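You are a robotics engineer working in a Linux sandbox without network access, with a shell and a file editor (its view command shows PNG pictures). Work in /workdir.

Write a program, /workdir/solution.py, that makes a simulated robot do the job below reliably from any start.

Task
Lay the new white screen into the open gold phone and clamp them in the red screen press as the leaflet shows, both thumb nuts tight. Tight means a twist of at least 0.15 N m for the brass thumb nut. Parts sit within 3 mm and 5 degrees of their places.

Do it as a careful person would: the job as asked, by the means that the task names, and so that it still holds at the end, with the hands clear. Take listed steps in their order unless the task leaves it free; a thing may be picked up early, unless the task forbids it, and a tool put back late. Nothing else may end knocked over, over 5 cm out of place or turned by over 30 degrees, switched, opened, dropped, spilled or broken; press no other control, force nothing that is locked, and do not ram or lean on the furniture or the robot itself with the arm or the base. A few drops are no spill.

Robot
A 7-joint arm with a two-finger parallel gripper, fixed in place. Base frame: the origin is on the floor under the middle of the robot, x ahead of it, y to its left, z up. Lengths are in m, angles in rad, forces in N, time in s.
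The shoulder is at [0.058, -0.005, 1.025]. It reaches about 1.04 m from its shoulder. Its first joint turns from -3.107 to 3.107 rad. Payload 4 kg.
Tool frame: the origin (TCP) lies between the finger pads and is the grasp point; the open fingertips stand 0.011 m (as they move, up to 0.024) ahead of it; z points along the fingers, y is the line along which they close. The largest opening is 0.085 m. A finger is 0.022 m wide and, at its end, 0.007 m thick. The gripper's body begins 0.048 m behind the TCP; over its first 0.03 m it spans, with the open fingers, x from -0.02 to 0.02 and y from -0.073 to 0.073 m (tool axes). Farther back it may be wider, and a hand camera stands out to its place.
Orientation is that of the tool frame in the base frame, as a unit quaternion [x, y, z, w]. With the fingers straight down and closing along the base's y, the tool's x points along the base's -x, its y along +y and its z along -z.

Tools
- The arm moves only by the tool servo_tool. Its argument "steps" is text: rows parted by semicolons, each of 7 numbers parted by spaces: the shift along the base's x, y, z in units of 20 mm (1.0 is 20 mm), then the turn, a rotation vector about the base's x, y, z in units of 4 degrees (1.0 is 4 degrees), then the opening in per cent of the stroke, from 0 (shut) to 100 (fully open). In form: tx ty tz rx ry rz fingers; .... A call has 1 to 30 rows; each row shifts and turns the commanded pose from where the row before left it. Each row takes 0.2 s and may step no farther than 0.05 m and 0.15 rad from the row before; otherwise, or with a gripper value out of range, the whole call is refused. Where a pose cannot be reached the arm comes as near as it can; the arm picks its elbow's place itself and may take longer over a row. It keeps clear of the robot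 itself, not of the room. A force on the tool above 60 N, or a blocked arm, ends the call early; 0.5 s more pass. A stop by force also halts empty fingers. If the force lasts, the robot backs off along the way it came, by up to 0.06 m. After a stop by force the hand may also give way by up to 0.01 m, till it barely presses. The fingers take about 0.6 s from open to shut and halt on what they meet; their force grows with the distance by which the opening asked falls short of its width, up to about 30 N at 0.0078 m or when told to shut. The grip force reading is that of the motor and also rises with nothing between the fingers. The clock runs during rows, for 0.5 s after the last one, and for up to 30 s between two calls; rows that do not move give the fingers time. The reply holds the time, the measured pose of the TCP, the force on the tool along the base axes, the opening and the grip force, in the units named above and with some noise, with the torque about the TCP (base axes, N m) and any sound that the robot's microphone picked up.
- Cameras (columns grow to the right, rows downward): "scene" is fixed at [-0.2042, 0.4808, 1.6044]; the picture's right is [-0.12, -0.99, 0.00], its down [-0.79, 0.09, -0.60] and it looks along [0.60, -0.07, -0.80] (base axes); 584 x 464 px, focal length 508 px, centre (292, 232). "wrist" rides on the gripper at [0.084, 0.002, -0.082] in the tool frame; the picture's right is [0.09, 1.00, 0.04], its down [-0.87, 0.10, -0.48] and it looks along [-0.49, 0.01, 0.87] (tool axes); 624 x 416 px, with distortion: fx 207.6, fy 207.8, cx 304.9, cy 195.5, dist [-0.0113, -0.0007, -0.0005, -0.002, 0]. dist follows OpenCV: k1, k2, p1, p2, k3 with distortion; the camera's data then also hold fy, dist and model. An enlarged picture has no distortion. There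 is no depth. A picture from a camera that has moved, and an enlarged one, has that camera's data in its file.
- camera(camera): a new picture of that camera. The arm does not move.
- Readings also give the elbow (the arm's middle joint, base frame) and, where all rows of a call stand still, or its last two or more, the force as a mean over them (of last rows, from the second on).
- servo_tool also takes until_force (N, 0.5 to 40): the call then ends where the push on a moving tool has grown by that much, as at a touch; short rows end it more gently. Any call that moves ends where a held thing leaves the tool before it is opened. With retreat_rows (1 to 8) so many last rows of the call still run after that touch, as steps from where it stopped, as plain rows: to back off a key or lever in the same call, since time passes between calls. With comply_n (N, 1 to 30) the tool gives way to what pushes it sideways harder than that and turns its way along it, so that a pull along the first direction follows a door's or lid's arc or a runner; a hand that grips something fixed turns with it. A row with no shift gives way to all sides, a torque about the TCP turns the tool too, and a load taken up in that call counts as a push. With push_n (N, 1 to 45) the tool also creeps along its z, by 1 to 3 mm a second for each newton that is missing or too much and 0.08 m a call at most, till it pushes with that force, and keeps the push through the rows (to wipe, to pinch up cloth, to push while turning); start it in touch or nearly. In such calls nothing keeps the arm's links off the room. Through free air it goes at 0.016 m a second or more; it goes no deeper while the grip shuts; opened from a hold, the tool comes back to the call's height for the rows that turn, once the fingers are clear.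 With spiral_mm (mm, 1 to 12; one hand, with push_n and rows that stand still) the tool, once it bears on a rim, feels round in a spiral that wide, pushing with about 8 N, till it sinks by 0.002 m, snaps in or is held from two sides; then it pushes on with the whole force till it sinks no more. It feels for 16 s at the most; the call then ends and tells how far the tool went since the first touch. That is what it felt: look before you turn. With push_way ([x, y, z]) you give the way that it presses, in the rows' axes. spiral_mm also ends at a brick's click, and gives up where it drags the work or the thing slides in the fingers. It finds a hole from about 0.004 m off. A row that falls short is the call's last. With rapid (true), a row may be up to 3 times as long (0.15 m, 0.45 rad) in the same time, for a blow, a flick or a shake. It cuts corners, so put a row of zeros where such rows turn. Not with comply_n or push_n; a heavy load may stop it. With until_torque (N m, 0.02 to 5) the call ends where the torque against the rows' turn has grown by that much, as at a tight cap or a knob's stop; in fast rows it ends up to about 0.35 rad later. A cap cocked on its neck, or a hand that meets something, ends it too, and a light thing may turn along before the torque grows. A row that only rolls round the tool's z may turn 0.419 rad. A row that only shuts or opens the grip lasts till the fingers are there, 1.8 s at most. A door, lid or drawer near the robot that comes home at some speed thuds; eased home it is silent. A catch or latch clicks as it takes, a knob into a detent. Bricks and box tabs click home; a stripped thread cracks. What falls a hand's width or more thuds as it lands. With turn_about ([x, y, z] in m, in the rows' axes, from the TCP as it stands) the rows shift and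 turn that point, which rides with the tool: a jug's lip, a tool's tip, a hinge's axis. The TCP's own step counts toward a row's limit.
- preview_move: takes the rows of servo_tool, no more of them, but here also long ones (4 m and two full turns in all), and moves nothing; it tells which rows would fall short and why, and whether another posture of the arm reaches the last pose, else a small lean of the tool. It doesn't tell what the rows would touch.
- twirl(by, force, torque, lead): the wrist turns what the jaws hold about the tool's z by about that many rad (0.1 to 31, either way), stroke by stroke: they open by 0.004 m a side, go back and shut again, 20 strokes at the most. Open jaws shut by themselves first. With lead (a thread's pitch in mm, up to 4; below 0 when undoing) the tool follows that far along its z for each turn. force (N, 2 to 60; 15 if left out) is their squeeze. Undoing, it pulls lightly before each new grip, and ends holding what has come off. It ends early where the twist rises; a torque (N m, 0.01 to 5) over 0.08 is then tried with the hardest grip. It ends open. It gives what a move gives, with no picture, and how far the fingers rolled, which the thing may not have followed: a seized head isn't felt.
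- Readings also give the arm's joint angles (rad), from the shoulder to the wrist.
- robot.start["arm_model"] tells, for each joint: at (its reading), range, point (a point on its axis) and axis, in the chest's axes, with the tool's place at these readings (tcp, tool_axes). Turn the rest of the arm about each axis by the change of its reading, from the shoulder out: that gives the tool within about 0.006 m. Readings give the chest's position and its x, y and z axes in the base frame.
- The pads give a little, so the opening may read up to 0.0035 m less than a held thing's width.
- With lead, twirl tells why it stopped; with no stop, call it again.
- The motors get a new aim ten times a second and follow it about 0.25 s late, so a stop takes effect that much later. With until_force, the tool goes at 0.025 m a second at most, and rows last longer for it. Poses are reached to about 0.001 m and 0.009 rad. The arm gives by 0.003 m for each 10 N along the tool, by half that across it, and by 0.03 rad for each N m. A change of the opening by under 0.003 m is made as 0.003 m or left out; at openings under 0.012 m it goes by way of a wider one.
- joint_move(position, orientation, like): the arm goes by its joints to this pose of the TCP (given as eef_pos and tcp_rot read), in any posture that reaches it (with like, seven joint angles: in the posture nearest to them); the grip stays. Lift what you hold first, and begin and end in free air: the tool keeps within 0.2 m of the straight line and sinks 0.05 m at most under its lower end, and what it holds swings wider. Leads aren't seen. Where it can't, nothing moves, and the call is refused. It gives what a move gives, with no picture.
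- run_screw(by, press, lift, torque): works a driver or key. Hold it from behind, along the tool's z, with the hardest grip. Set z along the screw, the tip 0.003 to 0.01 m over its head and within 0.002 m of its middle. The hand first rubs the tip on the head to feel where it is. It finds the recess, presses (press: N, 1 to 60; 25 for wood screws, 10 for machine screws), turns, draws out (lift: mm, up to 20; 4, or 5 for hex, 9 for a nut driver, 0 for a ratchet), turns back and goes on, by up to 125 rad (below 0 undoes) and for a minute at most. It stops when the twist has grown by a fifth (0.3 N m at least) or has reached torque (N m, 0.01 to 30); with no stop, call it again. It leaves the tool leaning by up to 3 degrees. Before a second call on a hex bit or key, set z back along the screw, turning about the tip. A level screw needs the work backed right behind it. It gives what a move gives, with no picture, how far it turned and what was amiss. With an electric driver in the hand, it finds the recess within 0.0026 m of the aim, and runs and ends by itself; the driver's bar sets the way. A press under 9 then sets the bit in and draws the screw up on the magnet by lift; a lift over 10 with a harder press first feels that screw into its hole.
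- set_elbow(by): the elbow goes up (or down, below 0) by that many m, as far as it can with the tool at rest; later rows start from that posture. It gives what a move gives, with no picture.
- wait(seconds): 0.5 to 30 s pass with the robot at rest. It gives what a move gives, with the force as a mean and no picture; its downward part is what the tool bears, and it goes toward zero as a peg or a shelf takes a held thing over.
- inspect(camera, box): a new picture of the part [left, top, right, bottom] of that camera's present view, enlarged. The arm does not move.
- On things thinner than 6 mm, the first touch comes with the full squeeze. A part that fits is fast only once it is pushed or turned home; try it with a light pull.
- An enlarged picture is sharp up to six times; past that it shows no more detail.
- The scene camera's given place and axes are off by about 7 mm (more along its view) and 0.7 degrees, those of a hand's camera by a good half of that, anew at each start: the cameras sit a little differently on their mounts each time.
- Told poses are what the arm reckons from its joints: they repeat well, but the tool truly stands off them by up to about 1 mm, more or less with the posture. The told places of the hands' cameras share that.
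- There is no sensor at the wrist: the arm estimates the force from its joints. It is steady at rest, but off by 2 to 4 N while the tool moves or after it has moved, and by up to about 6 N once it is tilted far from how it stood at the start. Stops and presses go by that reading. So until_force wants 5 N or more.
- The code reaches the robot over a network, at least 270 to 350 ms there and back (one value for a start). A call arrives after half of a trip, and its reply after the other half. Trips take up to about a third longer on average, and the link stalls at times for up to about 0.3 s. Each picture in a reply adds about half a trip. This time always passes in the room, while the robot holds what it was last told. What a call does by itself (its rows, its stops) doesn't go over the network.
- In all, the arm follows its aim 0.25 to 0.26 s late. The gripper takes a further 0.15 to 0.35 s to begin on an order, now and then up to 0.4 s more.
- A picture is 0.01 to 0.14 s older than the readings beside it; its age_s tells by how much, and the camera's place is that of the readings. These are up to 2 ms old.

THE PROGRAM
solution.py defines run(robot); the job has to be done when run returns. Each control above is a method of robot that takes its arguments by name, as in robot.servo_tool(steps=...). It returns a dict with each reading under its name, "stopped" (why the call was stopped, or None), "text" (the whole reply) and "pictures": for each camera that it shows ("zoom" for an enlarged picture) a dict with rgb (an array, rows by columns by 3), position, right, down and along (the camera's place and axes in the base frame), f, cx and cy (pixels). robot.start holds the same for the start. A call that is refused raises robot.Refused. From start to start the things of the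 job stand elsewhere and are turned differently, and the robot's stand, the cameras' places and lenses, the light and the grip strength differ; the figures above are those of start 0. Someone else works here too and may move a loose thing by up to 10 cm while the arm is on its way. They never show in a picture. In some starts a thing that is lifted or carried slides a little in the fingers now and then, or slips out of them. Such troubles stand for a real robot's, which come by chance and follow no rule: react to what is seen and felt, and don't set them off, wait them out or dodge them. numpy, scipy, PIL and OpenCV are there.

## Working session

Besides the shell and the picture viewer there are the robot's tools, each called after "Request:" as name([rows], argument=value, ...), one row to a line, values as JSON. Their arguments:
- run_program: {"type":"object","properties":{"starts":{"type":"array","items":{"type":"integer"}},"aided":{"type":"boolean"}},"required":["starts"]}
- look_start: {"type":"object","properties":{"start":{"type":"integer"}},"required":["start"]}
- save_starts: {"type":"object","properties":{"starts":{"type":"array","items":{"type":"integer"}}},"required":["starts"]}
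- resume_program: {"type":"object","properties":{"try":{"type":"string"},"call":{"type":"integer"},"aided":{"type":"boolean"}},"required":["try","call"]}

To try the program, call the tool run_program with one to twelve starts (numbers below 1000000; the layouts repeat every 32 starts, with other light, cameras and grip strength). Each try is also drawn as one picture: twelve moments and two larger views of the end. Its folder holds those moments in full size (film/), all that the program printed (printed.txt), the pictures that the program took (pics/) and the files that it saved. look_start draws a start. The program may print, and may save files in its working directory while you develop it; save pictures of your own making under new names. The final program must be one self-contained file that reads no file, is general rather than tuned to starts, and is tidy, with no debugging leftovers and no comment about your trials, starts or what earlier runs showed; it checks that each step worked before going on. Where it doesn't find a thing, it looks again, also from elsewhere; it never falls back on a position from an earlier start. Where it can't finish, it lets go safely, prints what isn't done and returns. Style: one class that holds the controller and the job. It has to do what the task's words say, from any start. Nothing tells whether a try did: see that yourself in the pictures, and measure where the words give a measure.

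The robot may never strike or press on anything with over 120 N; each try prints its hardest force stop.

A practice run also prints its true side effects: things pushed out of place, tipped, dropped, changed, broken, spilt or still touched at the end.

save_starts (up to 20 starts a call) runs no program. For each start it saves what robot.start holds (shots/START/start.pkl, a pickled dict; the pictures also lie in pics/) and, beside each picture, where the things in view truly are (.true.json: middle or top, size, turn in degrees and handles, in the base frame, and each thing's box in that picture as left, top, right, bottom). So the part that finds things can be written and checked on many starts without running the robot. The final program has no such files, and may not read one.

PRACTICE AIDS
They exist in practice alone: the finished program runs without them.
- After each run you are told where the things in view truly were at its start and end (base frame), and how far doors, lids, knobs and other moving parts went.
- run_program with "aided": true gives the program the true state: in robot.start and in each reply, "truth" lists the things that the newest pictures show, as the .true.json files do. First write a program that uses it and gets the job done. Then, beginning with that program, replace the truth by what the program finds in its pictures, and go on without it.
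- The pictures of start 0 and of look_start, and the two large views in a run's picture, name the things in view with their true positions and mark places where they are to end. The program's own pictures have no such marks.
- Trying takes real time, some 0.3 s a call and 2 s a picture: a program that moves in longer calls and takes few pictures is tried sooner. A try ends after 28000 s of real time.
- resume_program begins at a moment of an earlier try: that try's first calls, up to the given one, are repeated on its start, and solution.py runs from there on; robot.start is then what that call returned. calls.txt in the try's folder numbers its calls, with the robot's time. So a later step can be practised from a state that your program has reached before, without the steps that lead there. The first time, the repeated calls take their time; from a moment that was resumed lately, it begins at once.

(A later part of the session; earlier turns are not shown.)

```bash
cd /workdir; sed -n 1,340p dev/p4_job.py
```

```text
# ----------------------------------------------------------------------------------------- the job

# The parts in the leaflet's order, each with the x and z of its place on the press in mm.
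PLAN = [('mould', 0, 10.8), ('phone', 0, 14.1), ('screen', 0, 15.3), ('pad', 0, 23.8), ('plate', 0, 30.1),
        ('bar', 0, 38.5), ('washer', -STUD_X, 43.8), ('washer', STUD_X, 43.8),
        ('nut', -STUD_X, 66.8), ('nut', STUD_X, 66.8)]
NUT_SEAT = 58.6  # mm, the z of a nut that is down on its washer
PITCH = 1.25  # mm
TWIST, LEAST_TWIST = 0.3, 0.2  # N m
SQUEEZE = dict(mould=0.003, screen=0.006)
WORKING_HEIGHT = 0.78
BOTTLE_HEIGHT, BOTTLE_RADIUS = 0.175, 0.034
TOUCH = 6.0  # N
TRIES = 10


class Job:
    """Drives the robot through the job. A step that fails raises RuntimeError with the reason."""

    def __init__(self, robot):
        self.robot = robot
        self.reading = robot.start
        self.aim, self.opening = self.tool, WIDEST
        self.lens = robot.start['pictures']['wrist']
        self.mount = inverse(self.tool) @ camera_pose(self.lens)
        self.correction = np.eye(4)
        model = robot.start['arm_model']
        joints = np.array([*model['point'][1::2], model['tcp']])
        self.shoulder = joints[0] + robot.start['chest position']
        upper_arm, forearm, self.hand_length = np.linalg.norm(np.diff(joints, axis=0), axis=1)
        self.arm_length = upper_arm + forearm - 0.014
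        self.press = self.bench = self.level = None
        self.bottles, self.scale = [], 0.95
        self.loose, self.laid, self.held = [], [], None
        self.homes, self.not_there = {}, {kind: [] for kind in SHAPES}
        self.calibrated = self.press_known = self.stack_in_doubt = self.tight = False

    # -------------------------------------------------------------------------------------- moving

    @property
    def tool(self):
        return pose(*self.reading['eef_pos'], lean=Rotation.from_quat(self.reading['tcp_rot']).as_rotvec())

    def follow(self, poses, **options):
        """Runs through the poses, a row for each. Tells whether nothing stopped the arm."""
        for first in range(0, len(poses), 30):
            rows = []
            for goal in poses[first:first + 30]:
                shift, turn = (goal - self.aim)[:3, 3], as_step(goal @ inverse(self.aim))[3:]
                row = *shift / 0.02, *turn / (4 * DEG), 100 * min(1, self.opening / WIDEST)
                rows.append(' '.join(f'{number:.4f}' for number in row))
                self.aim = goal
            self.note(self.robot.servo_tool(steps='; '.join(rows), **options))
            if self.reading['stopped']:
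                return False
        return True

    def note(self, reading):
        """Takes in a reply. The tool scatters round the commanded pose, so that is reckoned as a running mean."""
        self.reading = reading
        off = as_step(inverse(self.aim) @ self.tool)
        astray = reading['stopped'] or np.linalg.norm(off[:3]) > 2 * MM or np.linalg.norm(off[3:]) > 0.02
        self.aim = self.tool if astray else self.aim @ from_step(0.3 * off)
        if self.held and reading['grip_force'] < 1.2:
            self.held = None
            raise RuntimeError('it slipped from the fingers')

    def bearing(self, tool, roll=0.0):
        """A tool pose as place, yaw and lean. The yaw is counted so that the wrist's roll is near roll."""
        lean = lean_of(-tool[:3, 2])
        yaw = yaw_of(pose(lean=-lean) @ tool)
        near = self.azimuth(tool) + roll
        return np.r_[tool[:3, 3], near + wrapped(yaw - near), lean]

    def azimuth(self, frame):
        return np.arctan2(*(frame[:3, 3] - self.shoulder)[1::-1])

    def way(self, stops, pace):
        """Poses from here through the stops, which never take the wrist through the end of its range."""
        marks = [self.bearing(self.aim, self.reading['joint angles'][6]), *map(self.bearing, stops)]
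        poses = []
        for start, end in zip(marks, marks[1:]):
            change = end - start
            count = max(np.linalg.norm(change[:3]) / pace, (abs(change[3]) + np.linalg.norm(change[4:])) / 0.14)
            poses += [pose(*mark[:4], mark[4:]) @ FINGERS_DOWN for mark in np.linspace(start, end, int(count) + 2)[1:]]
        return poses

    def move(self, *stops, pace=0.015):
        """Goes through free air and lets the arm settle."""
        if not self.follow(self.way(stops, pace) + [stops[-1]] * 4):
            raise RuntimeError(f"the arm was stopped: {self.reading['stopped']}")

    def feel(self, goal, force=TOUCH):
        """Goes slowly toward the pose. Tells whether the hand met something."""
        return not self.follow(self.way([goal], 2 * MM), until_force=force)

    def rise(self, height):
        self.move(self.within_reach(pose(z=height) @ self.aim), pace=0.01)

    def overreach(self, tool):
        """By how much the arm is too short for this pose, as a vector."""
        arm = tool[:3, 3] - self.hand_length * tool[:3, 2] - self.shoulder
        return arm * max(0.0, 1 - self.arm_length / np.linalg.norm(arm))

    def within_reach(self, tool):
        return pose(*-self.overreach(tool)) @ tool

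    def studs(self):
        """The poses of the studs' tips."""
        return [self.on_press(side * STUD_X, STUD_TOP) for side in (-1, 1)]

    def on_press(self, x, z):
        return self.press @ pose(x * self.scale * MM, 0, z * self.scale * MM)

    def obstacles(self):
        """The bench, the leaflet, the clutter behind it, the press and the parts, as boxes with a margin."""
        boxes = [(self.bench, (3, 3, 0.1), 0),
                 (self.bench @ pose(-0.035, 0.131, 0.132, lean=(63 * DEG, 0, 0)), (0.44, 0.31, 0.1), 0),
                 (self.bench @ pose(0, 0.42, 0.19), (3, 0.4, 0.2), 0),
                 (self.press, scaled('press', self.scale).size, 0)]
        boxes += [(top @ pose(z=-0.03), (0, 0, BOTTLE_HEIGHT), BOTTLE_RADIUS + 0.01) for top in self.bottles]
        boxes += [(stud, (0.01, 0.01, 0.06), 0) for stud in self.studs()]
        return boxes + [(item.pose, item.part.size, 0) for item in self.loose + self.laid]

    def clearance(self, tools, opening):
        """How near the hand and what it holds come to anything, for each of these poses."""
        points = [filled(body, 4) for body in fingers(opening) + wrist(self.mount[:3, 3])]
        if self.held:
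            points.append(carried(self.held.pose, filled(bounds(self.held.part.size), 9)[::9]))
        points = np.vstack(points)
        swept = np.stack([carried(tool, points) for tool in tools])
        gaps = [gap_to(frame, size, swept).min(axis=1) - margin for frame, size, margin in self.obstacles()]
        return np.min(gaps, axis=0)

    def strain(self, tool):
        """A cost for poses that stretch the arm, wind up the wrist or lean the hand."""
        bearing = self.bearing(tool)
        roll, lean = abs(bearing[3] - self.azimuth(tool)), np.linalg.norm(bearing[4:])
        short = np.linalg.norm(self.overreach(pose(z=0.03) @ tool))
        return short / (2 * MM) + 0.2 * roll + 40 * max(0, roll - 140 * DEG) + 2 * lean + 20 * max(0, lean - 40 * DEG)

    def travel(self, goal):
        """Goes to the pose by the shortest and lowest way that is clear."""
        start, routes = self.tool, [[goal]]
        local = [inverse(self.press) @ end for end in (start, goal)]
        for lane in (None, -0.02, -0.05, -0.08):
            for extra in (0, 0.02, 0.04, 0.07, 0.1):
                height = max(start[2, 3], goal[2, 3]) - self.press[2, 3] + extra
                over = [pose(0, 0 if lane is None else lane - end[1, 3], height - end[2, 3]) @ end for end in local]
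                routes.append([*(self.within_reach(self.press @ stop) for stop in over), goal])

        def length(route):
            legs = np.diff([stop[:3, 3] for stop in (start, *route)], axis=0)
            return np.linalg.norm(legs * (1, 1, 4), axis=1).sum()

        best = -np.inf, routes[0]
        enough = min(0.012, *self.clearance([start, goal], self.opening) - 1 * MM)
        for route in sorted(routes, key=length):
            room = self.clearance(self.way(route, 0.012), self.opening).min()
            best = max(best, (room, route), key=lambda option: option[0])
            if room >= enough:
                break
        self.move(*best[1], pace=0.02 if self.held else 0.03)

    # -------------------------------------------------------------------------------------- seeing

    def look(self, points, level):
        """An enlarged picture of these points. What hides things at the given level is masked."""
        camera = SimpleNamespace(pose=self.tool @ self.mount @ self.correction, f=self.lens['f'],
                                 centre=np.array([self.lens['cx'], self.lens['cy']]))
        pixels, size = project(camera, points), np.array(self.lens['rgb'].shape[1::-1])
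        low = np.clip(pixels.min(axis=0), 0, size - 40)
        box = [int(side) for side in (*low, *np.clip(pixels.max(axis=0), low + 40, size))]
        view = view_of(self.robot.inspect(camera='wrist', box=box)['pictures']['zoom'], self.correction)
        for body in fingers(self.reading['width'], 1 * MM):
            hide(view, carried(self.tool, body))
        in_hand = [SimpleNamespace(part=self.held.part, pose=self.tool @ self.held.pose)] if self.held else []
        for item in self.laid + in_hand:
            if item.pose[2, 3] > level + 5 * MM:
                hide(view, carried(item.pose, bounds(item.part.size, 1 * MM)))
        return view

    def look_at(self, part, frame, margin):
        view = self.look(carried(frame, bounds(part.size + (2 * margin, 2 * margin, 0))), frame[2, 3])
        for stud in self.studs():
            if stud[2, 3] > frame[2, 3]:
                hide(view, carried(stud, bounds(np.array([0.009, 0.009, (stud - frame)[2, 3]]))))
        return view

    def over_press(self, x, y, height, turn):
        return self.within_reach(self.press @ pose(x, y, height, turn * DEG) @ FINGERS_DOWN)

    def find_press(self):
        """The rough pose of the press, seen by the scene camera or else from the hand."""
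        turns = [pose(yaw=yaw * DEG) for yaw in range(0, 180, 4)]
        for azimuth in (None, 0.0, 0.8, -0.8):
            if azimuth is not None:
                self.move(pose(yaw=azimuth) @ pose(0.42, 0, self.shoulder[2] + 0.1, 2.0) @ FINGERS_DOWN, pace=0.03)
            for camera in ('scene', 'wrist'):
                view = view_of(self.robot.camera(camera=camera)['pictures'][camera], np.eye(4))
                found = [(score, frame) for part in (scaled('press', scale) for scale in (0.88, 0.95, 1.02))
                         for score, frame in search(view, part, pose(0.45, 0, WORKING_HEIGHT), (0.45, 0.75), turns,
                                                    4 * MM, 30) if score > 0.6 and looks_like(view, part, frame)]
                if found:
                    frame = max(found, key=lambda each: each[0])[1]
                    return frame @ pose(yaw=np.pi * (frame[:2, 1] @ frame[:2, 3] < 0))
        raise RuntimeError('the press is nowhere to be seen')

    def match_press(self, doubt):
        """The press's edges in a new picture, where it may lie that far from its believed place."""
        part = scaled('press', self.scale)
        tips = [carried(stud, bounds(np.full(3, 0.015))) for stud in self.studs()]
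        base = carried(self.press, bounds(part.size + (2 * doubt, 2 * doubt, 0)))
        view = self.look(np.vstack([base, *tips]), self.press[2, 3])
        turns = [pose(yaw=yaw) for yaw in np.arange(-4 * doubt, 4 * doubt, 0.02)]
        found = [each for z in np.arange(-doubt, doubt, 0.004)
                 for each in search(view, part, self.press @ pose(z=z), (doubt, doubt), turns, 1.3 * MM, 1)]
        _, frame = max(found, key=lambda each: each[0], default=(0, self.press))
        frame, _ = fit([view], part.outline, frame, [0.01] * 6)
        frame, share = fit([view], part.edges, frame, [0.01] * 6, 1.3 * MM)
        match = match_edges(view, part.edges, frame, 0.8 * MM)
        if share < 0.5:
            raise RuntimeError('it is not where it seemed to be')
        match.points, match.told = match.points / self.scale, view.pose @ inverse(self.correction)
        return match

    def adjust(self, matches):
        """Finds the hand camera's true place, the press's pose and the kit's scale from the matched edges."""
        guess = np.r_[as_step(self.correction), self.scale, self.press[:3, 3], yaw_of(self.press)]
        usual, give = (guess[:7], 1e-6) if self.calibrated else (np.r_[[0] * 6, 0.95], np.r_[[0.005] * 6, 0.05])

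        def errors(numbers):
            correction, press = from_step(numbers[:6]), pose(*numbers[7:])
            press[:3, :3] *= numbers[6]
            for match in matches:
                match.view.pose = match.told @ correction
                match.error = misfit(match, press) * match.weight
            edges = np.concatenate([match.error for match in matches])
            felt = 0 if self.level is None else (numbers[9] - self.level) / 1e-5
            return np.r_[edges / (1 + (edges / 0.5) ** 2) ** 0.25, (numbers[:7] - usual) / give, felt]

        numbers = least_squares(errors, guess, x_scale=0.01, max_nfev=60).x
        self.correction, self.scale = from_step(numbers[:6]), numbers[6]
        self.set_press(pose(*numbers[7:]))

    def set_press(self, frame):
        """Notes where the press stands, with all that lies on it. Its first place also marks out the bench."""
        for item in self.laid:
            item.pose = frame @ inverse(self.press) @ item.pose
        self.press = frame
        if not self.calibrated:
            self.bench = frame @ pose(z=-0.014 * self.scale - 0.005)

    def touch_press(self):
        """The height of the press's base, felt with the fingertips."""
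        self.opening = 0.05
        self.move(self.over_press(0, 0, fingertip(self.opening) + 0.025, 0))
        for depth in (0.05, 0.01):
            if not self.feel(pose(z=-depth) @ self.aim):
                raise RuntimeError('the press could not be felt')
            level = self.tool[2, 3] - fingertip(self.reading['width'])
            self.rise(0.004)
        self.opening = WIDEST
        return level

    def measure_press(self):
        """Looks at the press from all sides. The first time it is also touched, and calibrates the camera."""
        self.set_press(self.find_press())
        stations = [(0, -0.04, 0.2, 90), (0.03, -0.03, 0.11, 180), (0, -0.04, 0.11, 90), (-0.03, -0.03, 0.11, 0)]
        matches = []
        for x, y, height, turn in stations + [(0, 0, 0.05, 0), (0, 0, 0.05, 180)] * (not self.calibrated):
            if height < 0.1 and self.level is None:
                self.level = self.touch_press()
                self.adjust(matches)
            self.opening = WIDEST
            self.travel(self.over_press(x, y, height, turn))
            matches.append(self.match_press((0.05, 0.025, 0.012)[min(len(matches), 2)]))
            self.adjust(matches)
        if min(np.mean(abs(match.error) < 3 * match.slack) for match in matches) < 0.75:
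            raise RuntimeError('the pictures of it do not agree')
        if not self.calibrated:
            self.find_bottle()
        self.calibrated = self.press_known = True

    def check_press(self, place):
        """Makes sure that the press still stands under the place, and follows it if it has crept."""
        part = scaled('press', self.scale)
        view = self.look_at(part, self.press, 0.008)
        frame, _ = fit([view], part.outline, self.press, (0.01, 0.01, 1e-6, 1e-6, 1e-6, 0.05), 5 * MM)
        shares = [fit([view], part.outline[part.outline[:, axis] != 0], frame, [0.001] * 6, MM)[1] for axis in (3, 4)]
        if min(shares) < 0.1:
            self.press_known = False
            raise RuntimeError('the press has been moved')
        if min(shares) > 0.3 and apart(frame @ inverse(self.press) @ place, place) > 1.3 * MM:
            self.set_press(frame)

    def aim_camera(self, x, y, height, lean=0.0):
        """Holds the hand camera over this point of the bench, looking down."""
        self.opening = WIDEST
        camera = self.bench @ pose(x, y, height, lean=(lean, 0, 0)) @ FINGERS_DOWN
        self.travel(self.within_reach(camera @ inverse(self.mount)))

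    def find_bottle(self):
        """Looks for a bottle beside the leaflet, where it may stand in the hand's way."""
        self.aim_camera(0.33, 0, 0.42, 20 * DEG)
        part, middle = scaled('cap', 1.0), self.bench @ pose(0.35, 0.16, BOTTLE_HEIGHT)
        found = spot(self.look_at(part, middle, 0.15), part, middle, (0.15, 0.15), attitudes(part), 6)
        self.bottles = [pose(*each.pose[:2, 3], middle[2, 3]) for each in found[:1]]

    def survey(self, lost=None):
        """Looks down along the bench and notes where the wanted parts lie. A lost kind is also sought askew."""
        wanted = [kind for kind, *_ in PLAN[len(self.laid):]]
        stations, reach = ((-0.36, -0.12, 0.12, 0.36), (0.17, 0.2)) if lost else ((-0.27, 0, 0.29), (0.2, 0.15))
        side, found = np.copysign(1, (inverse(self.bench) @ self.tool)[0, 3]), []
        for x in sorted(stations, key=lambda station: -side * station):
            self.aim_camera(x, -0.06, 0.32)
            middle = self.bench @ pose(x, 0.02 if lost else -0.015)
            view = self.look(carried(middle, bounds(2 * np.r_[reach, 0], 0.04 if lost else 0.02)), np.inf)
            for part in (scaled(kind, self.scale) for kind in dict.fromkeys(wanted)):
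                found += spot(view, part, middle @ pose(z=0.008 + part.size[2]), reach, attitudes(part), 20)
                for foot in (0.008, 0.03, 0.052) if part.kind == lost else ():
                    found += spot(view, part, middle @ pose(z=foot + part.size[2]), reach, attitudes(part, True), 6)

        def credit(item):
            return item.share - 0.2 * sum(apart(item.pose, place) < 0.02 for place in self.not_there[item.part.kind])

        self.loose = []
        for item in sorted(found, key=credit, reverse=True):
            missing = wanted.count(item.part.kind) - sum(other.part.kind == item.part.kind for other in self.loose)
            if missing and self.plausible(item):
                self.loose.append(item)

    def plausible(self, item):
        """Whether a sighting is clear, lies on the bench and is not a part that is known already."""
        known = any(other.part.kind == item.part.kind and apart(other.pose, item.pose) < 0.7 * item.part.size[1]
                    for other in self.loose + self.laid)
        return item.share > 0.7 and not known and -0.025 < item.pose[2, 3] - self.press[2, 3] < 0.09

    def take_from_list(self, kind):
        """The last sighting of a part of this kind. If there is no clear one, the bench is searched."""
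```

```bash
cd /workdir; sed -n 340,700p dev/p4_job.py
```

```text
        """The last sighting of a part of this kind. If there is no clear one, the bench is searched."""
        for lost, least in ((None, 0), (kind, 0.85)):
            if not any(item.part.kind == kind and item.share > least for item in self.loose):
                self.survey(lost)
        for index, item in enumerate(self.loose):
            if item.part.kind == kind:
                return self.loose.pop(index)
        raise RuntimeError('it is nowhere to be seen')

    def measure(self, item, earlier=()):
        """Looks for a part near its last place. Earlier views help to tell which way it leans."""
        part, middle, reach = item.part, pose(*item.pose[:3, 3]), (0.025, 0.025)
        view = self.look_at(part, item.pose, 0.022)
        found = [sighting([view], part, item.pose), *spot(view, part, middle, reach, attitudes(part), 2)]
        if max(each.share for each in found) < 0.88:
            for height in (-0.016, -0.008, 0, 0.008, 0.016):
                found += spot(view, part, middle @ pose(z=height), reach, attitudes(part, True), 1)
        found = [each for each in found if self.plausible(each)]
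        return max(found, default=None, key=lambda each: each.share - 0.05 * tilt_of(each.pose) + sum(
            fit([old], part.edges, each.pose, [0.002] * 6, 1.2 * MM)[1] for old in earlier)), view

    def measure_held(self):
        """Finds how the part lies in the fingers now. Tells whether it could be made out."""
        part, guess = self.held.part, self.tool @ self.held.pose
        view = self.look_at(part, guess, 0.012)
        best = sighting([view], part, guess, 2 * MM)
        if best.share < 0.85:
            closing = guess[:3, :3].T @ self.tool[:3, 1]
            swings = [[pose(lean=closing * swing * DEG)] for swing in range(-32, 33, 8)]
            best = max([best, *spot(view, part, guess, (0.025, 0.025), swings, 1)], key=lambda each: each.share)
        if best.share > 0.6:
            self.held.pose = inverse(self.tool) @ best.pose
        return best.share > 0.6

    # ------------------------------------------------------------------------------------ handling

    def set_fingers(self, opening):
        self.opening = opening
        self.follow([self.aim] * 2)

    def plan_grasp(self, item):
        """The tool pose in which the fingers take the part by its sides and stay above its underside."""
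        part, options = item.part, []
        yaws = np.arange(0, 360, 15 if part.kind == 'washer' else 30 if part.round else 180) * DEG
        for yaw in yaws:
            for swing in np.arange(-44, 45, 4) * DEG:
                aside = np.clip(swing / (10 * DEG), -1, 1) * 0.006
                for shift in (0,) if part.round else (0, -0.009, 0.009):
                    depth = part.depth - (0.011 - abs(aside)) * abs(np.sin(swing))
                    tool = (item.pose @ pose(shift, 0, -depth, yaw) @ pose(lean=(0, swing, 0))
                            @ pose(-aside, 0, fingertip(part.size[1])) @ FINGERS_DOWN)
                    options.append((self.strain(tool) + 3 * abs(swing) + 0.5 * bool(swing) + 50 * abs(shift), tool))
        costs, tools = zip(*options)
        room = self.clearance(tools, part.size[1] + 0.01)
        return tools[np.argmin(np.array(costs) + np.maximum(0, 3 * MM - room) / MM)]

    def approach(self, kind):
        """Finds a part of this kind and measures it from close above."""
        item, views = self.take_from_list(kind), []
        part = item.part
        for _ in range(6):
            self.opening = part.size[1] + 0.024
            self.travel(self.plan_grasp(item) @ pose(z=-0.022 if views else -0.06))
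            seen, view = self.measure(item, views[-1:])
            if not seen:
                self.not_there[kind].append(item.pose)
                self.loose = [other for other in self.loose if other.part.kind != kind]
                item, views = self.take_from_list(kind), []
                continue
            distance, angle = deviation(part, seen.pose, item.pose)
            item = seen
            if views and distance < 4 * MM and angle < 8 * DEG:
                return item
            views.append(view)
        raise RuntimeError('it could not be measured')

    def push_flat(self, item):
        """Pushes a leaning part by its upper side off what it leans on."""
        part, normal = item.part, item.pose[:3, 2]
        uphill = UP - normal * normal[2] if part.round else item.pose[:3, 1] * item.pose[2, 1]
        uphill = uphill / np.linalg.norm(uphill)
        self.opening = 0.012
        behind = pose(*item.pose[:3, 3] + uphill * part.size[1] / 2, np.arctan2(*uphill[1::-1])) @ pose(0.022)
        tools = [behind @ pose(z=fingertip(self.opening), yaw=turn * DEG) @ FINGERS_DOWN for turn in range(0, 360, 90)]
        room = self.clearance(tools, self.opening)
        tool = tools[np.argmin([self.strain(each) for each in tools] + np.maximum(0, 3 * MM - room) / MM)]
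        self.travel(pose(z=0.015) @ tool)
        if self.feel(pose(z=-0.012) @ tool):
            self.rise(1.5 * MM)
        self.feel(pose(*-0.035 * behind[:3, 0]) @ self.aim)
        self.rise(0.03)
        item.pose = pose(*-0.022 * behind[:2, 0], -0.005) @ item.pose
        self.loose.insert(0, item)

    def pick(self, item):
        """Grips the part and lifts it a little."""
        part, grasp = item.part, self.plan_grasp(item)
        self.opening = part.size[1] + 0.01
        self.move(grasp @ pose(z=-part.depth - 0.004))
        self.feel(grasp)
        if np.linalg.norm((self.tool - grasp)[:3, 3]) > 2.5 * MM:
            raise RuntimeError('the fingers do not get round it')
        self.set_fingers(part.size[1] + 1 * MM)
        self.set_fingers(part.size[1] - SQUEEZE.get(part.kind, 0.009))
        if self.reading['grip_force'] < 2 or self.reading['width'] > part.size[1] + 3 * MM:
            raise RuntimeError('the fingers missed it')
        if part.kind == 'pad':
            part = scaled('pad', self.scale, self.reading['width'] / part.size[1])
        home = self.homes.setdefault(len(self.laid), item.pose)
        self.held = SimpleNamespace(part=part, pose=inverse(self.tool) @ item.pose, home=home)
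        on_stud = any(gap_to(item.pose, part.size, (*stud[:2, 3], item.pose[2, 3])) < 3 * MM for stud in self.studs())
        self.rise(self.over_studs(part, item.pose) + 0.005 if on_stud else 0.02)
        self.measure_held()

    def over_studs(self, part, frame):
        """How far a part has to be lifted from this pose to be above the studs."""
        return (self.studs()[0] - frame)[2, 3] + part.size[2]

    def release(self):
        """Opens the fingers and draws the hand back."""
        self.held = None
        self.set_fingers(self.reading['width'] + 0.012)
        self.move(self.aim @ pose(z=-0.025), pace=0.01)

    def tool_for(self, place):
        """The tool pose that puts the held part at the place."""
        return place @ inverse(self.held.pose)

    def bring(self, place, height):
        """Carries the part to that height over its place. Returns the place, turned as suits the arm."""
        places = alike(self.held.part, place)
        tools = [self.tool_for(each) for each in places]
        room = self.clearance([pose(z=height) @ tool for tool in tools], self.opening + 0.02)
        costs = [self.strain(tool) + 0.2 * abs(self.bearing(tool)[3] - self.bearing(self.tool)[3]) for tool in tools]
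        place = places[np.argmin(costs + np.maximum(0, 8 * MM - room) / MM)]
        self.travel(self.tool_for(pose(z=height) @ place))
        for _ in range(3):
            before = self.held.pose
            if not self.measure_held():
                raise RuntimeError('it cannot be made out in the fingers')
            self.held.pose = min(alike(self.held.part, self.held.pose), key=lambda each: np.linalg.norm(each - before))
            self.move(self.tool_for(pose(z=height) @ place))
            if deviation(self.held.part, self.held.pose, before)[0] < 0.7 * MM:
                break
        return place

    def rub(self, radius):
        """Circles with the part under light pressure, so that it slips off a rim or a chamfer."""
        middle = pose(z=-1.5 * MM) @ self.aim
        circle = [pose(radius * np.cos(turn), radius * np.sin(turn)) @ middle for turn in np.arange(14) * 36 * DEG]
        self.follow([*circle, middle])

    def lower(self, place):
        """Lowers the part by touch to the place."""
        for radius in (0.9 * MM, 1.4 * MM, 2 * MM, None):
            self.feel(self.tool_for(pose(z=-0.003) @ place))
            if not radius or (self.tool @ self.held.pose - place)[2, 3] < 1.3 * MM:
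                break
            self.rub(radius)

    def insert(self, place, entry):
        """Lowers the part from that height. If one end stays up, it tries again toward the other end."""
        for _ in range(4):
            self.move(self.tool_for(pose(z=entry) @ place), pace=0.01)
            self.lower(place)
            self.measure_held()
            lies = self.tool @ self.held.pose
            if carried(lies, bounds(self.held.part.size))[:, 2].max() < place[2, 3] + 2 * MM:
                return
            downhill = lies[:2, 2] / max(np.linalg.norm(lies[:2, 2]), 0.5 * DEG)
            place = pose(*0.7 * MM * downhill) @ place
        raise RuntimeError('it does not go down into its place')

    def put(self, x, z):
        """Lays the held part at this place on the press and lets go."""
        part, place = self.held.part, self.on_press(x, z)
        on_stud = part.round or part.kind == 'bar'
        place = self.bring(place, self.over_studs(part, place) + 0.015 if on_stud else 0.027)
        place_on_press = inverse(self.press) @ place
        self.check_press(place)
        place = self.press @ place_on_press
        if on_stud:
            self.insert(pose(z=self.over_studs(part, place) - 0.005) @ place, 0.008)
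            self.lower(place)
        else:
            # The fingertips stand out below the screen and come down on the phone's rim first.
            self.insert(pose(z=part.depth - 1 * MM) @ place if part.kind == 'screen' else place, 0.007)
        self.release()

    def let_go(self):
        """Frees the hand after a failed step. What it holds goes back where it was found, or else straight down."""
        with suppress(RuntimeError, self.robot.Refused):
            if self.held:
                self.rise(0.04)
                self.travel(self.tool_for(pose(z=0.02) @ self.held.home))
        with suppress(RuntimeError, self.robot.Refused):
            if self.held:
                self.feel(pose(z=(self.bench - self.aim)[2, 3]) @ self.aim)
        with suppress(RuntimeError, self.robot.Refused):
            self.release()

    # --------------------------------------------------------------------------------------- steps

    def lies_true(self, item, step):
        distance, angle = deviation(item.part, item.pose, self.on_press(*PLAN[step][1:]))
        return distance < 2.4 * MM and angle < 3 * DEG

    def check_stack(self):
        """Makes sure that the part laid last has not been knocked out of its place."""
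        aside = self.press @ pose(0, -0.085, 0.06, yaw_of(inverse(self.press) @ self.tool @ self.held.pose))
        self.travel(self.tool_for(aside))
        top = self.laid.pop()
        seen, _ = self.measure(top)
        if not seen or not self.lies_true(seen, len(self.laid)):
            self.loose.insert(0, seen or top)
            raise RuntimeError(f'the {top.part.name} under it has to be looked at again')
        self.laid.append(seen)

    def lay_next(self):
        """Fetches the next part, lays it in its place and checks how it lies."""
        step = len(self.laid)
        kind, x, z = PLAN[step]
        item = self.approach(kind)
        for _ in range(4):
            if kind == 'nut' or abs(self.plan_grasp(item)[2, 1]) < np.sin(16 * DEG):
                break
            self.push_flat(item)
            item = self.approach(kind)
        if not self.lies_true(item, step):
            self.pick(item)
            if self.stack_in_doubt and self.laid and not item.part.round:
                self.check_stack()
            self.put(x, z)
            item, _ = self.measure(SimpleNamespace(part=item.part, pose=self.on_press(x, z)))
            if not item:
                raise RuntimeError('it is not in its place')
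            if not self.lies_true(item, step):
                self.loose.insert(0, item)
                raise RuntimeError('it does not lie true')
        self.laid.append(item)
        self.stack_in_doubt = False

    def gap_under(self, nut):
        """How far a nut still stands above its washer."""
        return (nut.pose - self.on_press(0, NUT_SEAT))[2, 3]

    def turn_nut(self, nut, angle):
        """Screws a nut on by that angle at the most. Tells whether it came tight."""
        part = nut.part
        stud = min(self.studs(), key=lambda each: apart(each, nut.pose))
        height = (nut.pose - stud)[2, 3] - part.depth + fingertip(part.size[1])
        grasp = stud @ pose(z=height, yaw=150 * DEG) @ FINGERS_DOWN
        self.opening = part.size[1] + 0.014
        self.travel(grasp @ pose(z=-0.025))
        self.check_press(stud)
        self.move(grasp, pace=0.01)
        reply = self.robot.twirl(by=float(angle), force=15, torque=TWIST, lead=PITCH)
        self.note(reply)
        self.release()
        expected = pose(z=-reply['fingers rolled'] / (2 * np.pi) * PITCH * MM) @ nut.pose
        seen = sighting([self.look_at(part, expected, 0.012)], part, expected)
        if seen.share < 0.6 or apart(seen.pose, stud) > 4 * MM:
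            raise RuntimeError('a nut cannot be made out on its stud')
        nut.pose = seen.pose
        if not reply['stopped']:
            return False
        slipping = re.search(r'at about ([\d.]+) N m', reply['stopped'])
        if 'torque asked for' not in reply['stopped'] and not (slipping and float(slipping[1]) >= LEAST_TWIST):
            raise RuntimeError(reply['stopped'])
        if self.gap_under(nut) > 2.5 * MM:
            raise RuntimeError('a nut jams above its washer')
        return True

    def tighten(self):
        """Runs both nuts down and then tightens them in turn, so that the bar stays level."""
        nuts = self.laid[-2:]
        for nut in nuts[::-1] * 5:
            turns = (self.gap_under(nut) / MM - 0.8) / PITCH
            if turns > 0.5:
                self.turn_nut(nut, min(2 * np.pi * turns, 16))
        tight_in_a_row = 0
        for nut in nuts * 8:
            tight_in_a_row = tight_in_a_row + 1 if self.turn_nut(nut, np.pi) else 0
            if tight_in_a_row == 3:
                self.tight = True
                return
        raise RuntimeError('they do not come tight')

    def steps_left(self):
        """What is still to do, in words and as a method."""
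        steps = [('measuring the screen press', self.measure_press)] * (not self.press_known)
        for kind, x, _ in PLAN[len(self.laid):]:
            side = '' if not x else 'left ' if x < 0 else 'right '
            steps.append((f"laying the {side}{SHAPES[kind]['name']}", self.lay_next))
        return steps + [('tightening the thumb nuts', self.tighten)] * (not self.tight)

    def run(self):
        failed = []
        while self.steps_left() and failed.count(self.steps_left()[0][0]) < TRIES:
            words, step = self.steps_left()[0]
            try:
                step()
            except (RuntimeError, ValueError, cv2.error, self.robot.Refused) as trouble:
                print(f'Trouble in {words}: {trouble}.')
                failed.append(words)
                self.stack_in_doubt = True
                self.let_go()
        with suppress(RuntimeError, self.robot.Refused):
            self.rise(0.1)
        left = ', '.join(words for words, _ in self.steps_left())
        print(f'Not done: {left}.' if left else 'Done: all parts are in the press and both nuts are tight.')


def run(robot):
    Job(robot).run()
```

```bash
cd /workdir; cat dev/p9_debug.py dev/x0.py dev/x1.py dev/x2.py dev/ed.py dev/lg.sh dev/show.py dev/util.py dev/tt.py; ls runs | tail -20
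```

```text
# ======================================================================= development appendix
import pickle as _pk, traceback as _tb, time as _time
np.set_printoptions(suppress=True, precision=1, linewidth=200)
_F=[None]; _V=[]; _N=[0]; _T={}; _TR=[]
def _log(*a):
    print(f'[{_N[0]}]',*a,file=_F[0],flush=True)
def _s(F): return as_step(F)*[1e3,1e3,1e3,57.3,57.3,57.3]
def _rel(j,F):
    L=inverse(j.press)@F; l=lean_of(L[:3,2]); return np.r_[L[:3,3]*1e3,l[:2]/DEG,yaw_of(pose(lean=-l)@L)/DEG]
class _R:
    def __init__(s,r): s.r=r; s.start=r.start; s.Refused=r.Refused
    def __getattr__(s,n):
        def f(**k):
            o=getattr(s.r,n)(**k); _N[0]+=1
            if o.get('truth'): _TR.append((_N[0],n,o['truth']))
            if 'eef_pos' in o:
                print(f"      .{_N[0]} {n} {({a:b for a,b in k.items() if a!='steps'}) or ''} t{o['clock']} p{np.array(o['eef_pos'])*1e3} F{o['wrist_force']} M{o['moment']} w{o['width']*1e3:.1f} g{o['grip_force']} j7 {o['joint angles'][6]}",file=_F[0])
                extra=[l for l in o['text'].split('\n') if l.split(':')[0] not in('clock','eef_pos','tcp_rot','wrist_force','moment','width','grip_force','joint angles','elbow','chest position','chest axes',"joints allow a turn about the tool's z of")]
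                if (o['stopped'] and 'as much as was asked' not in o['stopped']) or n!='servo_tool' or 'sound' in o['text'] or 'heard' in o['text']: _log('   >',' / '.join(extra).replace("the force on the tool changed by as much as was asked; the commanded pose now lies on the row's line, as far along as the tool got",'force')[:500],'|',o['stopped'] if n!='servo_tool' else '')
            return o
        return f
def _wrap(name,after):
    orig=getattr(Job,name)
    def f(j,*a,**k):
        if name in('lay_next','tighten','put','let_go','push_flat'): _T[_N[0]]=_pk.dumps({a:b for a,b in vars(j).items() if a not in('robot','reading')}); _log('--',name,PLAN[len(j.laid)][0] if name=='lay_next' else '') if name!='put' else 0
        try: o=orig(j,*a,**k)
        except Exception as e:
            if not getattr(e,'seen',0): _log('FAIL',name,e if isinstance(e,RuntimeError) else _tb.format_exc()); e.seen=1
            raise
        t=after(j,o,*a,**k)
        if t is not None: _log(name,*t)
        return o
    setattr(Job,name,f)
def _keep(j,v,*a,**k):
    _V.append(dict(n=_N[0],rgb=v.rgb.astype(np.uint8),pose=v.pose.copy(),f=v.f,centre=v.centre,free=v.free,press=j.press,scale=j.scale,tool=j.tool,w=j.reading['width'],fits=[]))
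def _it(j,i):
    if i is None: return 'None'
    _V[-1]['fits'].append((i.part.kind,i.pose)); return f'{i.part.kind} {_rel(j,i.pose)} q{i.share:.2f}'
def _held(j,o):
    F=j.tool@j.held.pose; _V[-1]['fits'].append((j.held.part.kind,F)); v=SimpleNamespace(**_V[-1]); v.rgb=v.rgb.astype(np.float32)
    L=inverse(pose(z=fingertip(j.reading['width']))@FINGERS_DOWN)@j.held.pose; l=lean_of(L[:3,2])
    return j.held.part.kind,np.r_[L[:3,3]*1e3,l[:2]/DEG,yaw_of(pose(lean=-l)@L)/DEG],f"q{sighting([v],j.held.part,F).share:.2f} w{j.reading['width']*1e3:.1f}/{j.held.part.size[1]*1e3:.1f}"
_wrap('look',_keep)
_wrap('measure_press',lambda j,o:([_rel(j,b)[:2] for b in j.bottles],_s(j.correction),j.press[:3,3]*1e3,round(yaw_of(j.press)/DEG,2),round(j.scale,4)))
_wrap('adjust',lambda j,o,m:([round(float(np.mean(abs(x.error)<3*x.slack)),2) for x in m],) if len(m)==6 else None)
def _cp(j,o,place):
    v=SimpleNamespace(**_V[-1]); v.rgb=v.rgb.astype(np.float32); part=scaled('press',j.scale)
    F,_=fit([v],part.outline,v.press,(0.01,0.01,1e-6,1e-6,1e-6,0.05),5*MM); _V[-1]['fits'].append(('press',F))
    return _rel(SimpleNamespace(press=v.press),F)[[0,1,5]],f'd{apart(F@inverse(v.press)@place,place)*1e3:.1f}',[round(float(fit([v],part.outline[part.outline[:,a]!=0],F,[.001]*6,MM)[1]),2) for a in (3,4)],'MOVED'*(not np.allclose(v.press,j.press))
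_wrap('check_press',_cp)
def _tn(j,o,nut,a): _V[-1]['fits'].append(('nut',nut.pose)); return _rel(j,nut.pose),f'gap {j.gap_under(nut)*1e3:.1f}',o
_wrap('turn_nut',_tn)
_wrap('survey',lambda j,o,*a,**k:(a,*['\n        '+_it(j,i) for i in j.loose]))
_wrap('measure',lambda j,o,*a,**k:(_it(j,o[0]),))
_wrap('measure_held',_held)
_wrap('feel',lambda j,o,*a,**k:(_rel(j,j.tool@j.held.pose),o,j.reading['wrist_force']) if j.held else None)
_wrap('rub',lambda j,o,*a,**k:(_rel(j,j.tool@j.held.pose),j.reading['wrist_force']))
for _n in ('lay_next','approach','push_flat','pick','put','tighten','let_go','travel','move'): _wrap(_n,lambda *a,**k:None)
def run(robot):
    _F[0]=open('dbg.txt','w'); t0=_time.process_time(); j=Job(_R(robot))
    try: j.run()
    except Exception: _log(_tb.format_exc()); print(_tb.format_exc()[-90:])
    if 'truth' in robot.start:
        for c in ('scene','wrist'): j.robot.camera(camera=c)
        _pk.dump(_TR,open('truth.pkl','wb'))
    _log('END',j.reading['clock'],'cpu',round(_time.process_time()-t0)); _F[0].close(); _pk.dump(_V,open('views.pkl','wb')); _T[_N[0]]=_pk.dumps({a:b for a,b in vars(j).items() if a not in('robot','reading')}); _pk.dump(_T,open('states.pkl','wb'))
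def _load(j,name,n): vars(j).update(_pk.loads(_pk.load(open(f'/workdir/runs/{name}/states.pkl','rb'))[n])); _N[0]=n
_init=Job.__init__
def _i(j,r):
    if 'wrist' not in r.start['pictures']: r.start['pictures']['wrist']=r.r.camera(camera='wrist')['pictures']['wrist']
    if 'eef_pos' not in r.start: r.start.update({k:v for k,v in r.r.wait(seconds=.5).items() if k!='pictures'})
    _init(j,r)
Job.__init__=_i
def _drag(j,item,d,n=8,op=.012):
    j.opening=op; T=item.pose@pose(z=fingertip(op))
    T=min((T@pose(yaw=a)@FINGERS_DOWN for a in (0,np.pi)),key=j.strain)
    j.travel(T@pose(z=-.012)); j.feel(T@pose(z=.01))
    _log('touch',_rel(j,j.tool@pose(z=fingertip(op))@FINGERS_DOWN),j.reading['wrist_force'])
    j.follow(j.way([pose(*j.press[:3,:3]@d)@j.aim],.003),push_n=n); _log(j.reading['text'].split('\n')[-1],j.reading['wrist_force'],_rel(j,j.tool@pose(z=fingertip(op))@FINGERS_DOWN))
    j.aim=j.tool; j.rise(.02); item.pose=pose(*j.press[:3,:3]@d/2)@item.pose; j.loose.insert(0,item); return j.approach(item.part.kind)
def _x(j):
    _load(j,'027_start14',253)
    for kind,ds in (('screen',[(0,-.02,0),(-.03,0,0)]),('plate',[(.02,0,0),(.02,0,0),(0,.02,0)]),('pad',[(-.02,0,0),(-.02,0,0),(0,-.02,0)]),('washer',[(0,-.025,0),(0,-.02,0)])):
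        try:
            item=j.approach(kind)
            for d in ds: item=_drag(j,item,np.array(d))
            j.loose.append(item)
        except RuntimeError as e: j.let_go()
Job.run=_x
def _nt(j): j.tight=True
Job.tighten=_nt
class Ed:
    def __init__(s,f): s.f=f'/workdir/dev/{f}.py'; s.s=open(s.f).read()
    def rep(s,a,b):
        assert s.s.count(a)==1,(s.s.count(a),a); s.s=s.s.replace(a,b); s.save()
    def cut(s,a,b,new=''):
        i=s.s.index(a); j=s.s.index(b,i+1) if b else len(s.s); s.s=s.s[:i]+new+s.s[j:]; s.save()
    def save(s): open(s.f,'w').write(s.s)
#!/bin/bash
# lg.sh RUN FROM TO [raw]
awk -v a=$2 -v b=$3 -v raw=$4 '{ if (match($0,/^\[[0-9]+\]/)) n=substr($0,2,RLENGTH-2)+0; else if (match($0,/^      \.[0-9]+/)) {n=substr($0,8,RLENGTH-7)+0; if(!raw) next}; if(n>=a&&n<=b) print }' /workdir/runs/$1/dbg.txt | sed -e 's/; the commanded pose.*//; s/servo_tool//; s/ M\[[^]]*\]//; s/ j7.*//; s/  */ /g' | grep -v 'check_press\|-- let_go' | cut -c1-170
import sys; sys.path.insert(0,'/workdir/dev')
from util import *
ims=[]
for a in sys.argv[1:]:
    if 'start' in a: V=pickle.load(open(glob.glob(f'runs/{a}/views.pkl')[-1],'rb')); continue
    for d in V:
        if str(d['n'])!=a: continue
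        v=SimpleNamespace(**d); v.rgb=v.rgb.astype(np.float32); im=overlay(v,None,None)
        for kind,F in d['fits'] if 'raw' not in sys.argv else []:
            uv=(project(v,carried(F,showing(v,scaled(kind,v.scale).edges,F)[:,:3]))+.5)*2-.5
            for p in uv: cv2.circle(im,tuple(int(x) for x in np.clip(p*16,-1e6,1e6)),28,(255,0,255),-1,cv2.LINE_AA,4)
        cv2.putText(im,str(d['n']),(10,40),0,1.3,(255,255,0),3); ims.append(im)
mont(ims,n=min(len(ims),2 if len(ims) in(2,4) else 3),size=(936,621) if len(ims)==1 else (624,414) if len(ims) in(2,4) else (500,332))
import pickle,cv2,numpy as np,glob
np.set_printoptions(suppress=True,precision=2,linewidth=200)
def mont(ims,name='v/a.png',n=3,size=(624,416)):
    a=[cv2.resize(np.clip(i,0,255).astype(np.uint8)[:,:,::-1],size,interpolation=cv2.INTER_AREA) for i in ims]
    while len(a)%n: a.append(0*a[0])
    cv2.imwrite(name,np.vstack([np.hstack(a[i:i+n]) for i in range(0,len(a),n)]))
import os
for f in ('p1_geo','p2_parts','p3_vision'): exec(compile(open(f'/workdir/dev/{f}.py').read(),f,'exec'))
def overlay(view,edges,T,S=2,crop=True,gain=None,pad=25):
    g=gain or min(3,235/np.percentile(view.rgb,99))
    im=cv2.resize(np.clip(view.rgb*g,0,255).astype(np.uint8),None,fx=S,fy=S,interpolation=cv2.INTER_CUBIC)
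    cs,_=cv2.findContours(cv2.resize(1-view.free,None,fx=S,fy=S),cv2.RETR_LIST,cv2.CHAIN_APPROX_SIMPLE); cv2.drawContours(im,cs,-1,(0,128,255),1)
    if T is None: return im
    uv=(project(view,carried(T,showing(view,edges,T)[:,:3]))+.5)*S-.5
    for p in uv: cv2.circle(im,tuple(int(x) for x in np.clip(p*16,-1e6,1e6)),20,(255,0,255),-1,cv2.LINE_AA,4)
    return im
def tpose(t): return pose(*t['centre'][:2],t['foot_top_z'][1],t['yaw']*DEG)
def groups(edges):
    """straight runs / rings, for residual statistics (model mm)"""
    key=[]
    for e in edges:
        if abs(e[3])>.99999 and (np.abs(edges[:,0]-e[0])+np.abs(edges[:,3]-e[3])<1e-6).sum()>6: key.append(f'x{e[0]:.1f}z{e[2]:.1f}s{e[9]:.0f},{e[10]:.0f}')
        elif abs(e[4])>.99999 and (np.abs(edges[:,1]-e[1])+np.abs(edges[:,4]-e[4])<1e-6).sum()>6: key.append(f'y{abs(e[1]):.1f}z{e[2]:.1f}s{e[9]:.0f},{e[10]:.0f}')
        else: key.append(f'ring c{e[6]:.1f} x{round(e[0]/40)*40} s{e[9]:.0f},{e[10]:.0f} '+('x+' if e[3]>.7 else 'x-' if e[3]<-.7 else 'y'))
    return np.array(key)
def offsets(v,kind,k,F,S,reach=.0012):
    e=scaled(kind,k).edges; m=match_edges(v,e,F,reach); vis=np.isin(np.arange(len(e)),showing(v,np.c_[e,np.arange(len(e))],F)[:,-1])
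    idx=np.where(vis&in_sight(v,project(v,carried(F,e[:,:3]))))[0]
    r=misfit(m,F); m.points=m.points+e[idx,3:6]*1e-4; d=-r/(misfit(m,F)-r)*.1/k
    key=groups(SHAPES[kind]['edges'])[idx]
    for g in set(key):
        ok=(key==g)&(m.weight>.3)
        if ok.sum()>2: S.setdefault(g,[]).append(np.median(d[ok]))
import sys; sys.path.insert(0,'/workdir/dev')
from util import *
np.set_printoptions(precision=1)
NAMES=dict(mould='silicone',phone='gold phone',screen='white screen',pad='foam pad',plate='pressure plate',bar='cross bar',washer='washer',nut='thumb nut')
def load(run):
    T=pickle.load(open(f'{run}/truth.pkl','rb')); P=[t for _,_,ts in T for t in ts if t['name']=='red screen press'][-1]
    S=pickle.load(open(f'{run}/states.pkl','rb')); s=pickle.loads(S[max(S)]); F=s['press'].copy(); off=carried(inverse(F),P['centre'])[:2]*1e3; F[:2,3]=P['centre'][:2]
    return T,F,s,off
if __name__=='__main__':
  for run in sorted(glob.glob(f'runs/{sys.argv[1]}')):
    T,F,s,off=load(run); print(run,'true press in my frame',off,'k',round(s['scale'],3))
    for kind in sys.argv[2:] or NAMES:
        last=None; out=[]
        for n,_,ts in T:
            for t in ts:
                if NAMES[kind] in t['name']:
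                    p=carried(inverse(F),t['centre'])*1e3
                    if np.hypot(*p[:2])<8 and t['centre']!=last: out.append(f"{n}:{p}"); last=t['centre']
        print('  ',kind,*out[-5:])
027_start14
027_start2
027_start22
027_start28
027_start3
027_start31
027_start4
027_start6
027_start8
027_start9
028_start31
029_start31
030_start1
030_start10
030_start11
030_start15
030_start3
030_start7
031_start15
032_start14
```

View /workdir/start0/pics/000_scene.png

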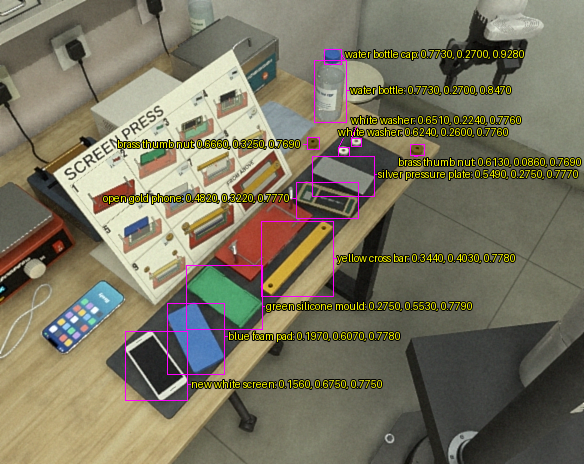

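```bash
cd /workdir; python3 dev/show.py 027_start9 226 228 251 210; cp dev/p4_job.py dev/p4_old.py; cp dev/p3_vision.py dev/p3_old.py; dev/lg.sh 027_start9 215 232
```

```text
[216] measure nut [381.4 65.5 -2.6 -40.7 4.9 168.5] q1.00
[218] measure nut [ 381.4 65.5 -2.2 -39.7 4.4 -161.1] q1.00
[224] measure_held nut [ -2.7 0.8 2.4 -0.3 37.7 118.4] q1.00 w28.1/28.9
[226] measure_held nut [ -2. 0.3 3.1 -2.1 42.2 119. ] q0.61 w28.1/28.9
[228] measure_held nut [ -2. 0.3 3.1 -2.1 42.2 119. ] q0.57 w28.1/28.9
[228] FAIL put it cannot be made out in the fingers
[231] feel [ 381. 66.3 -2. -39.8 4.4 -160.9] True [-1.4, 1.2, 3.2]
```

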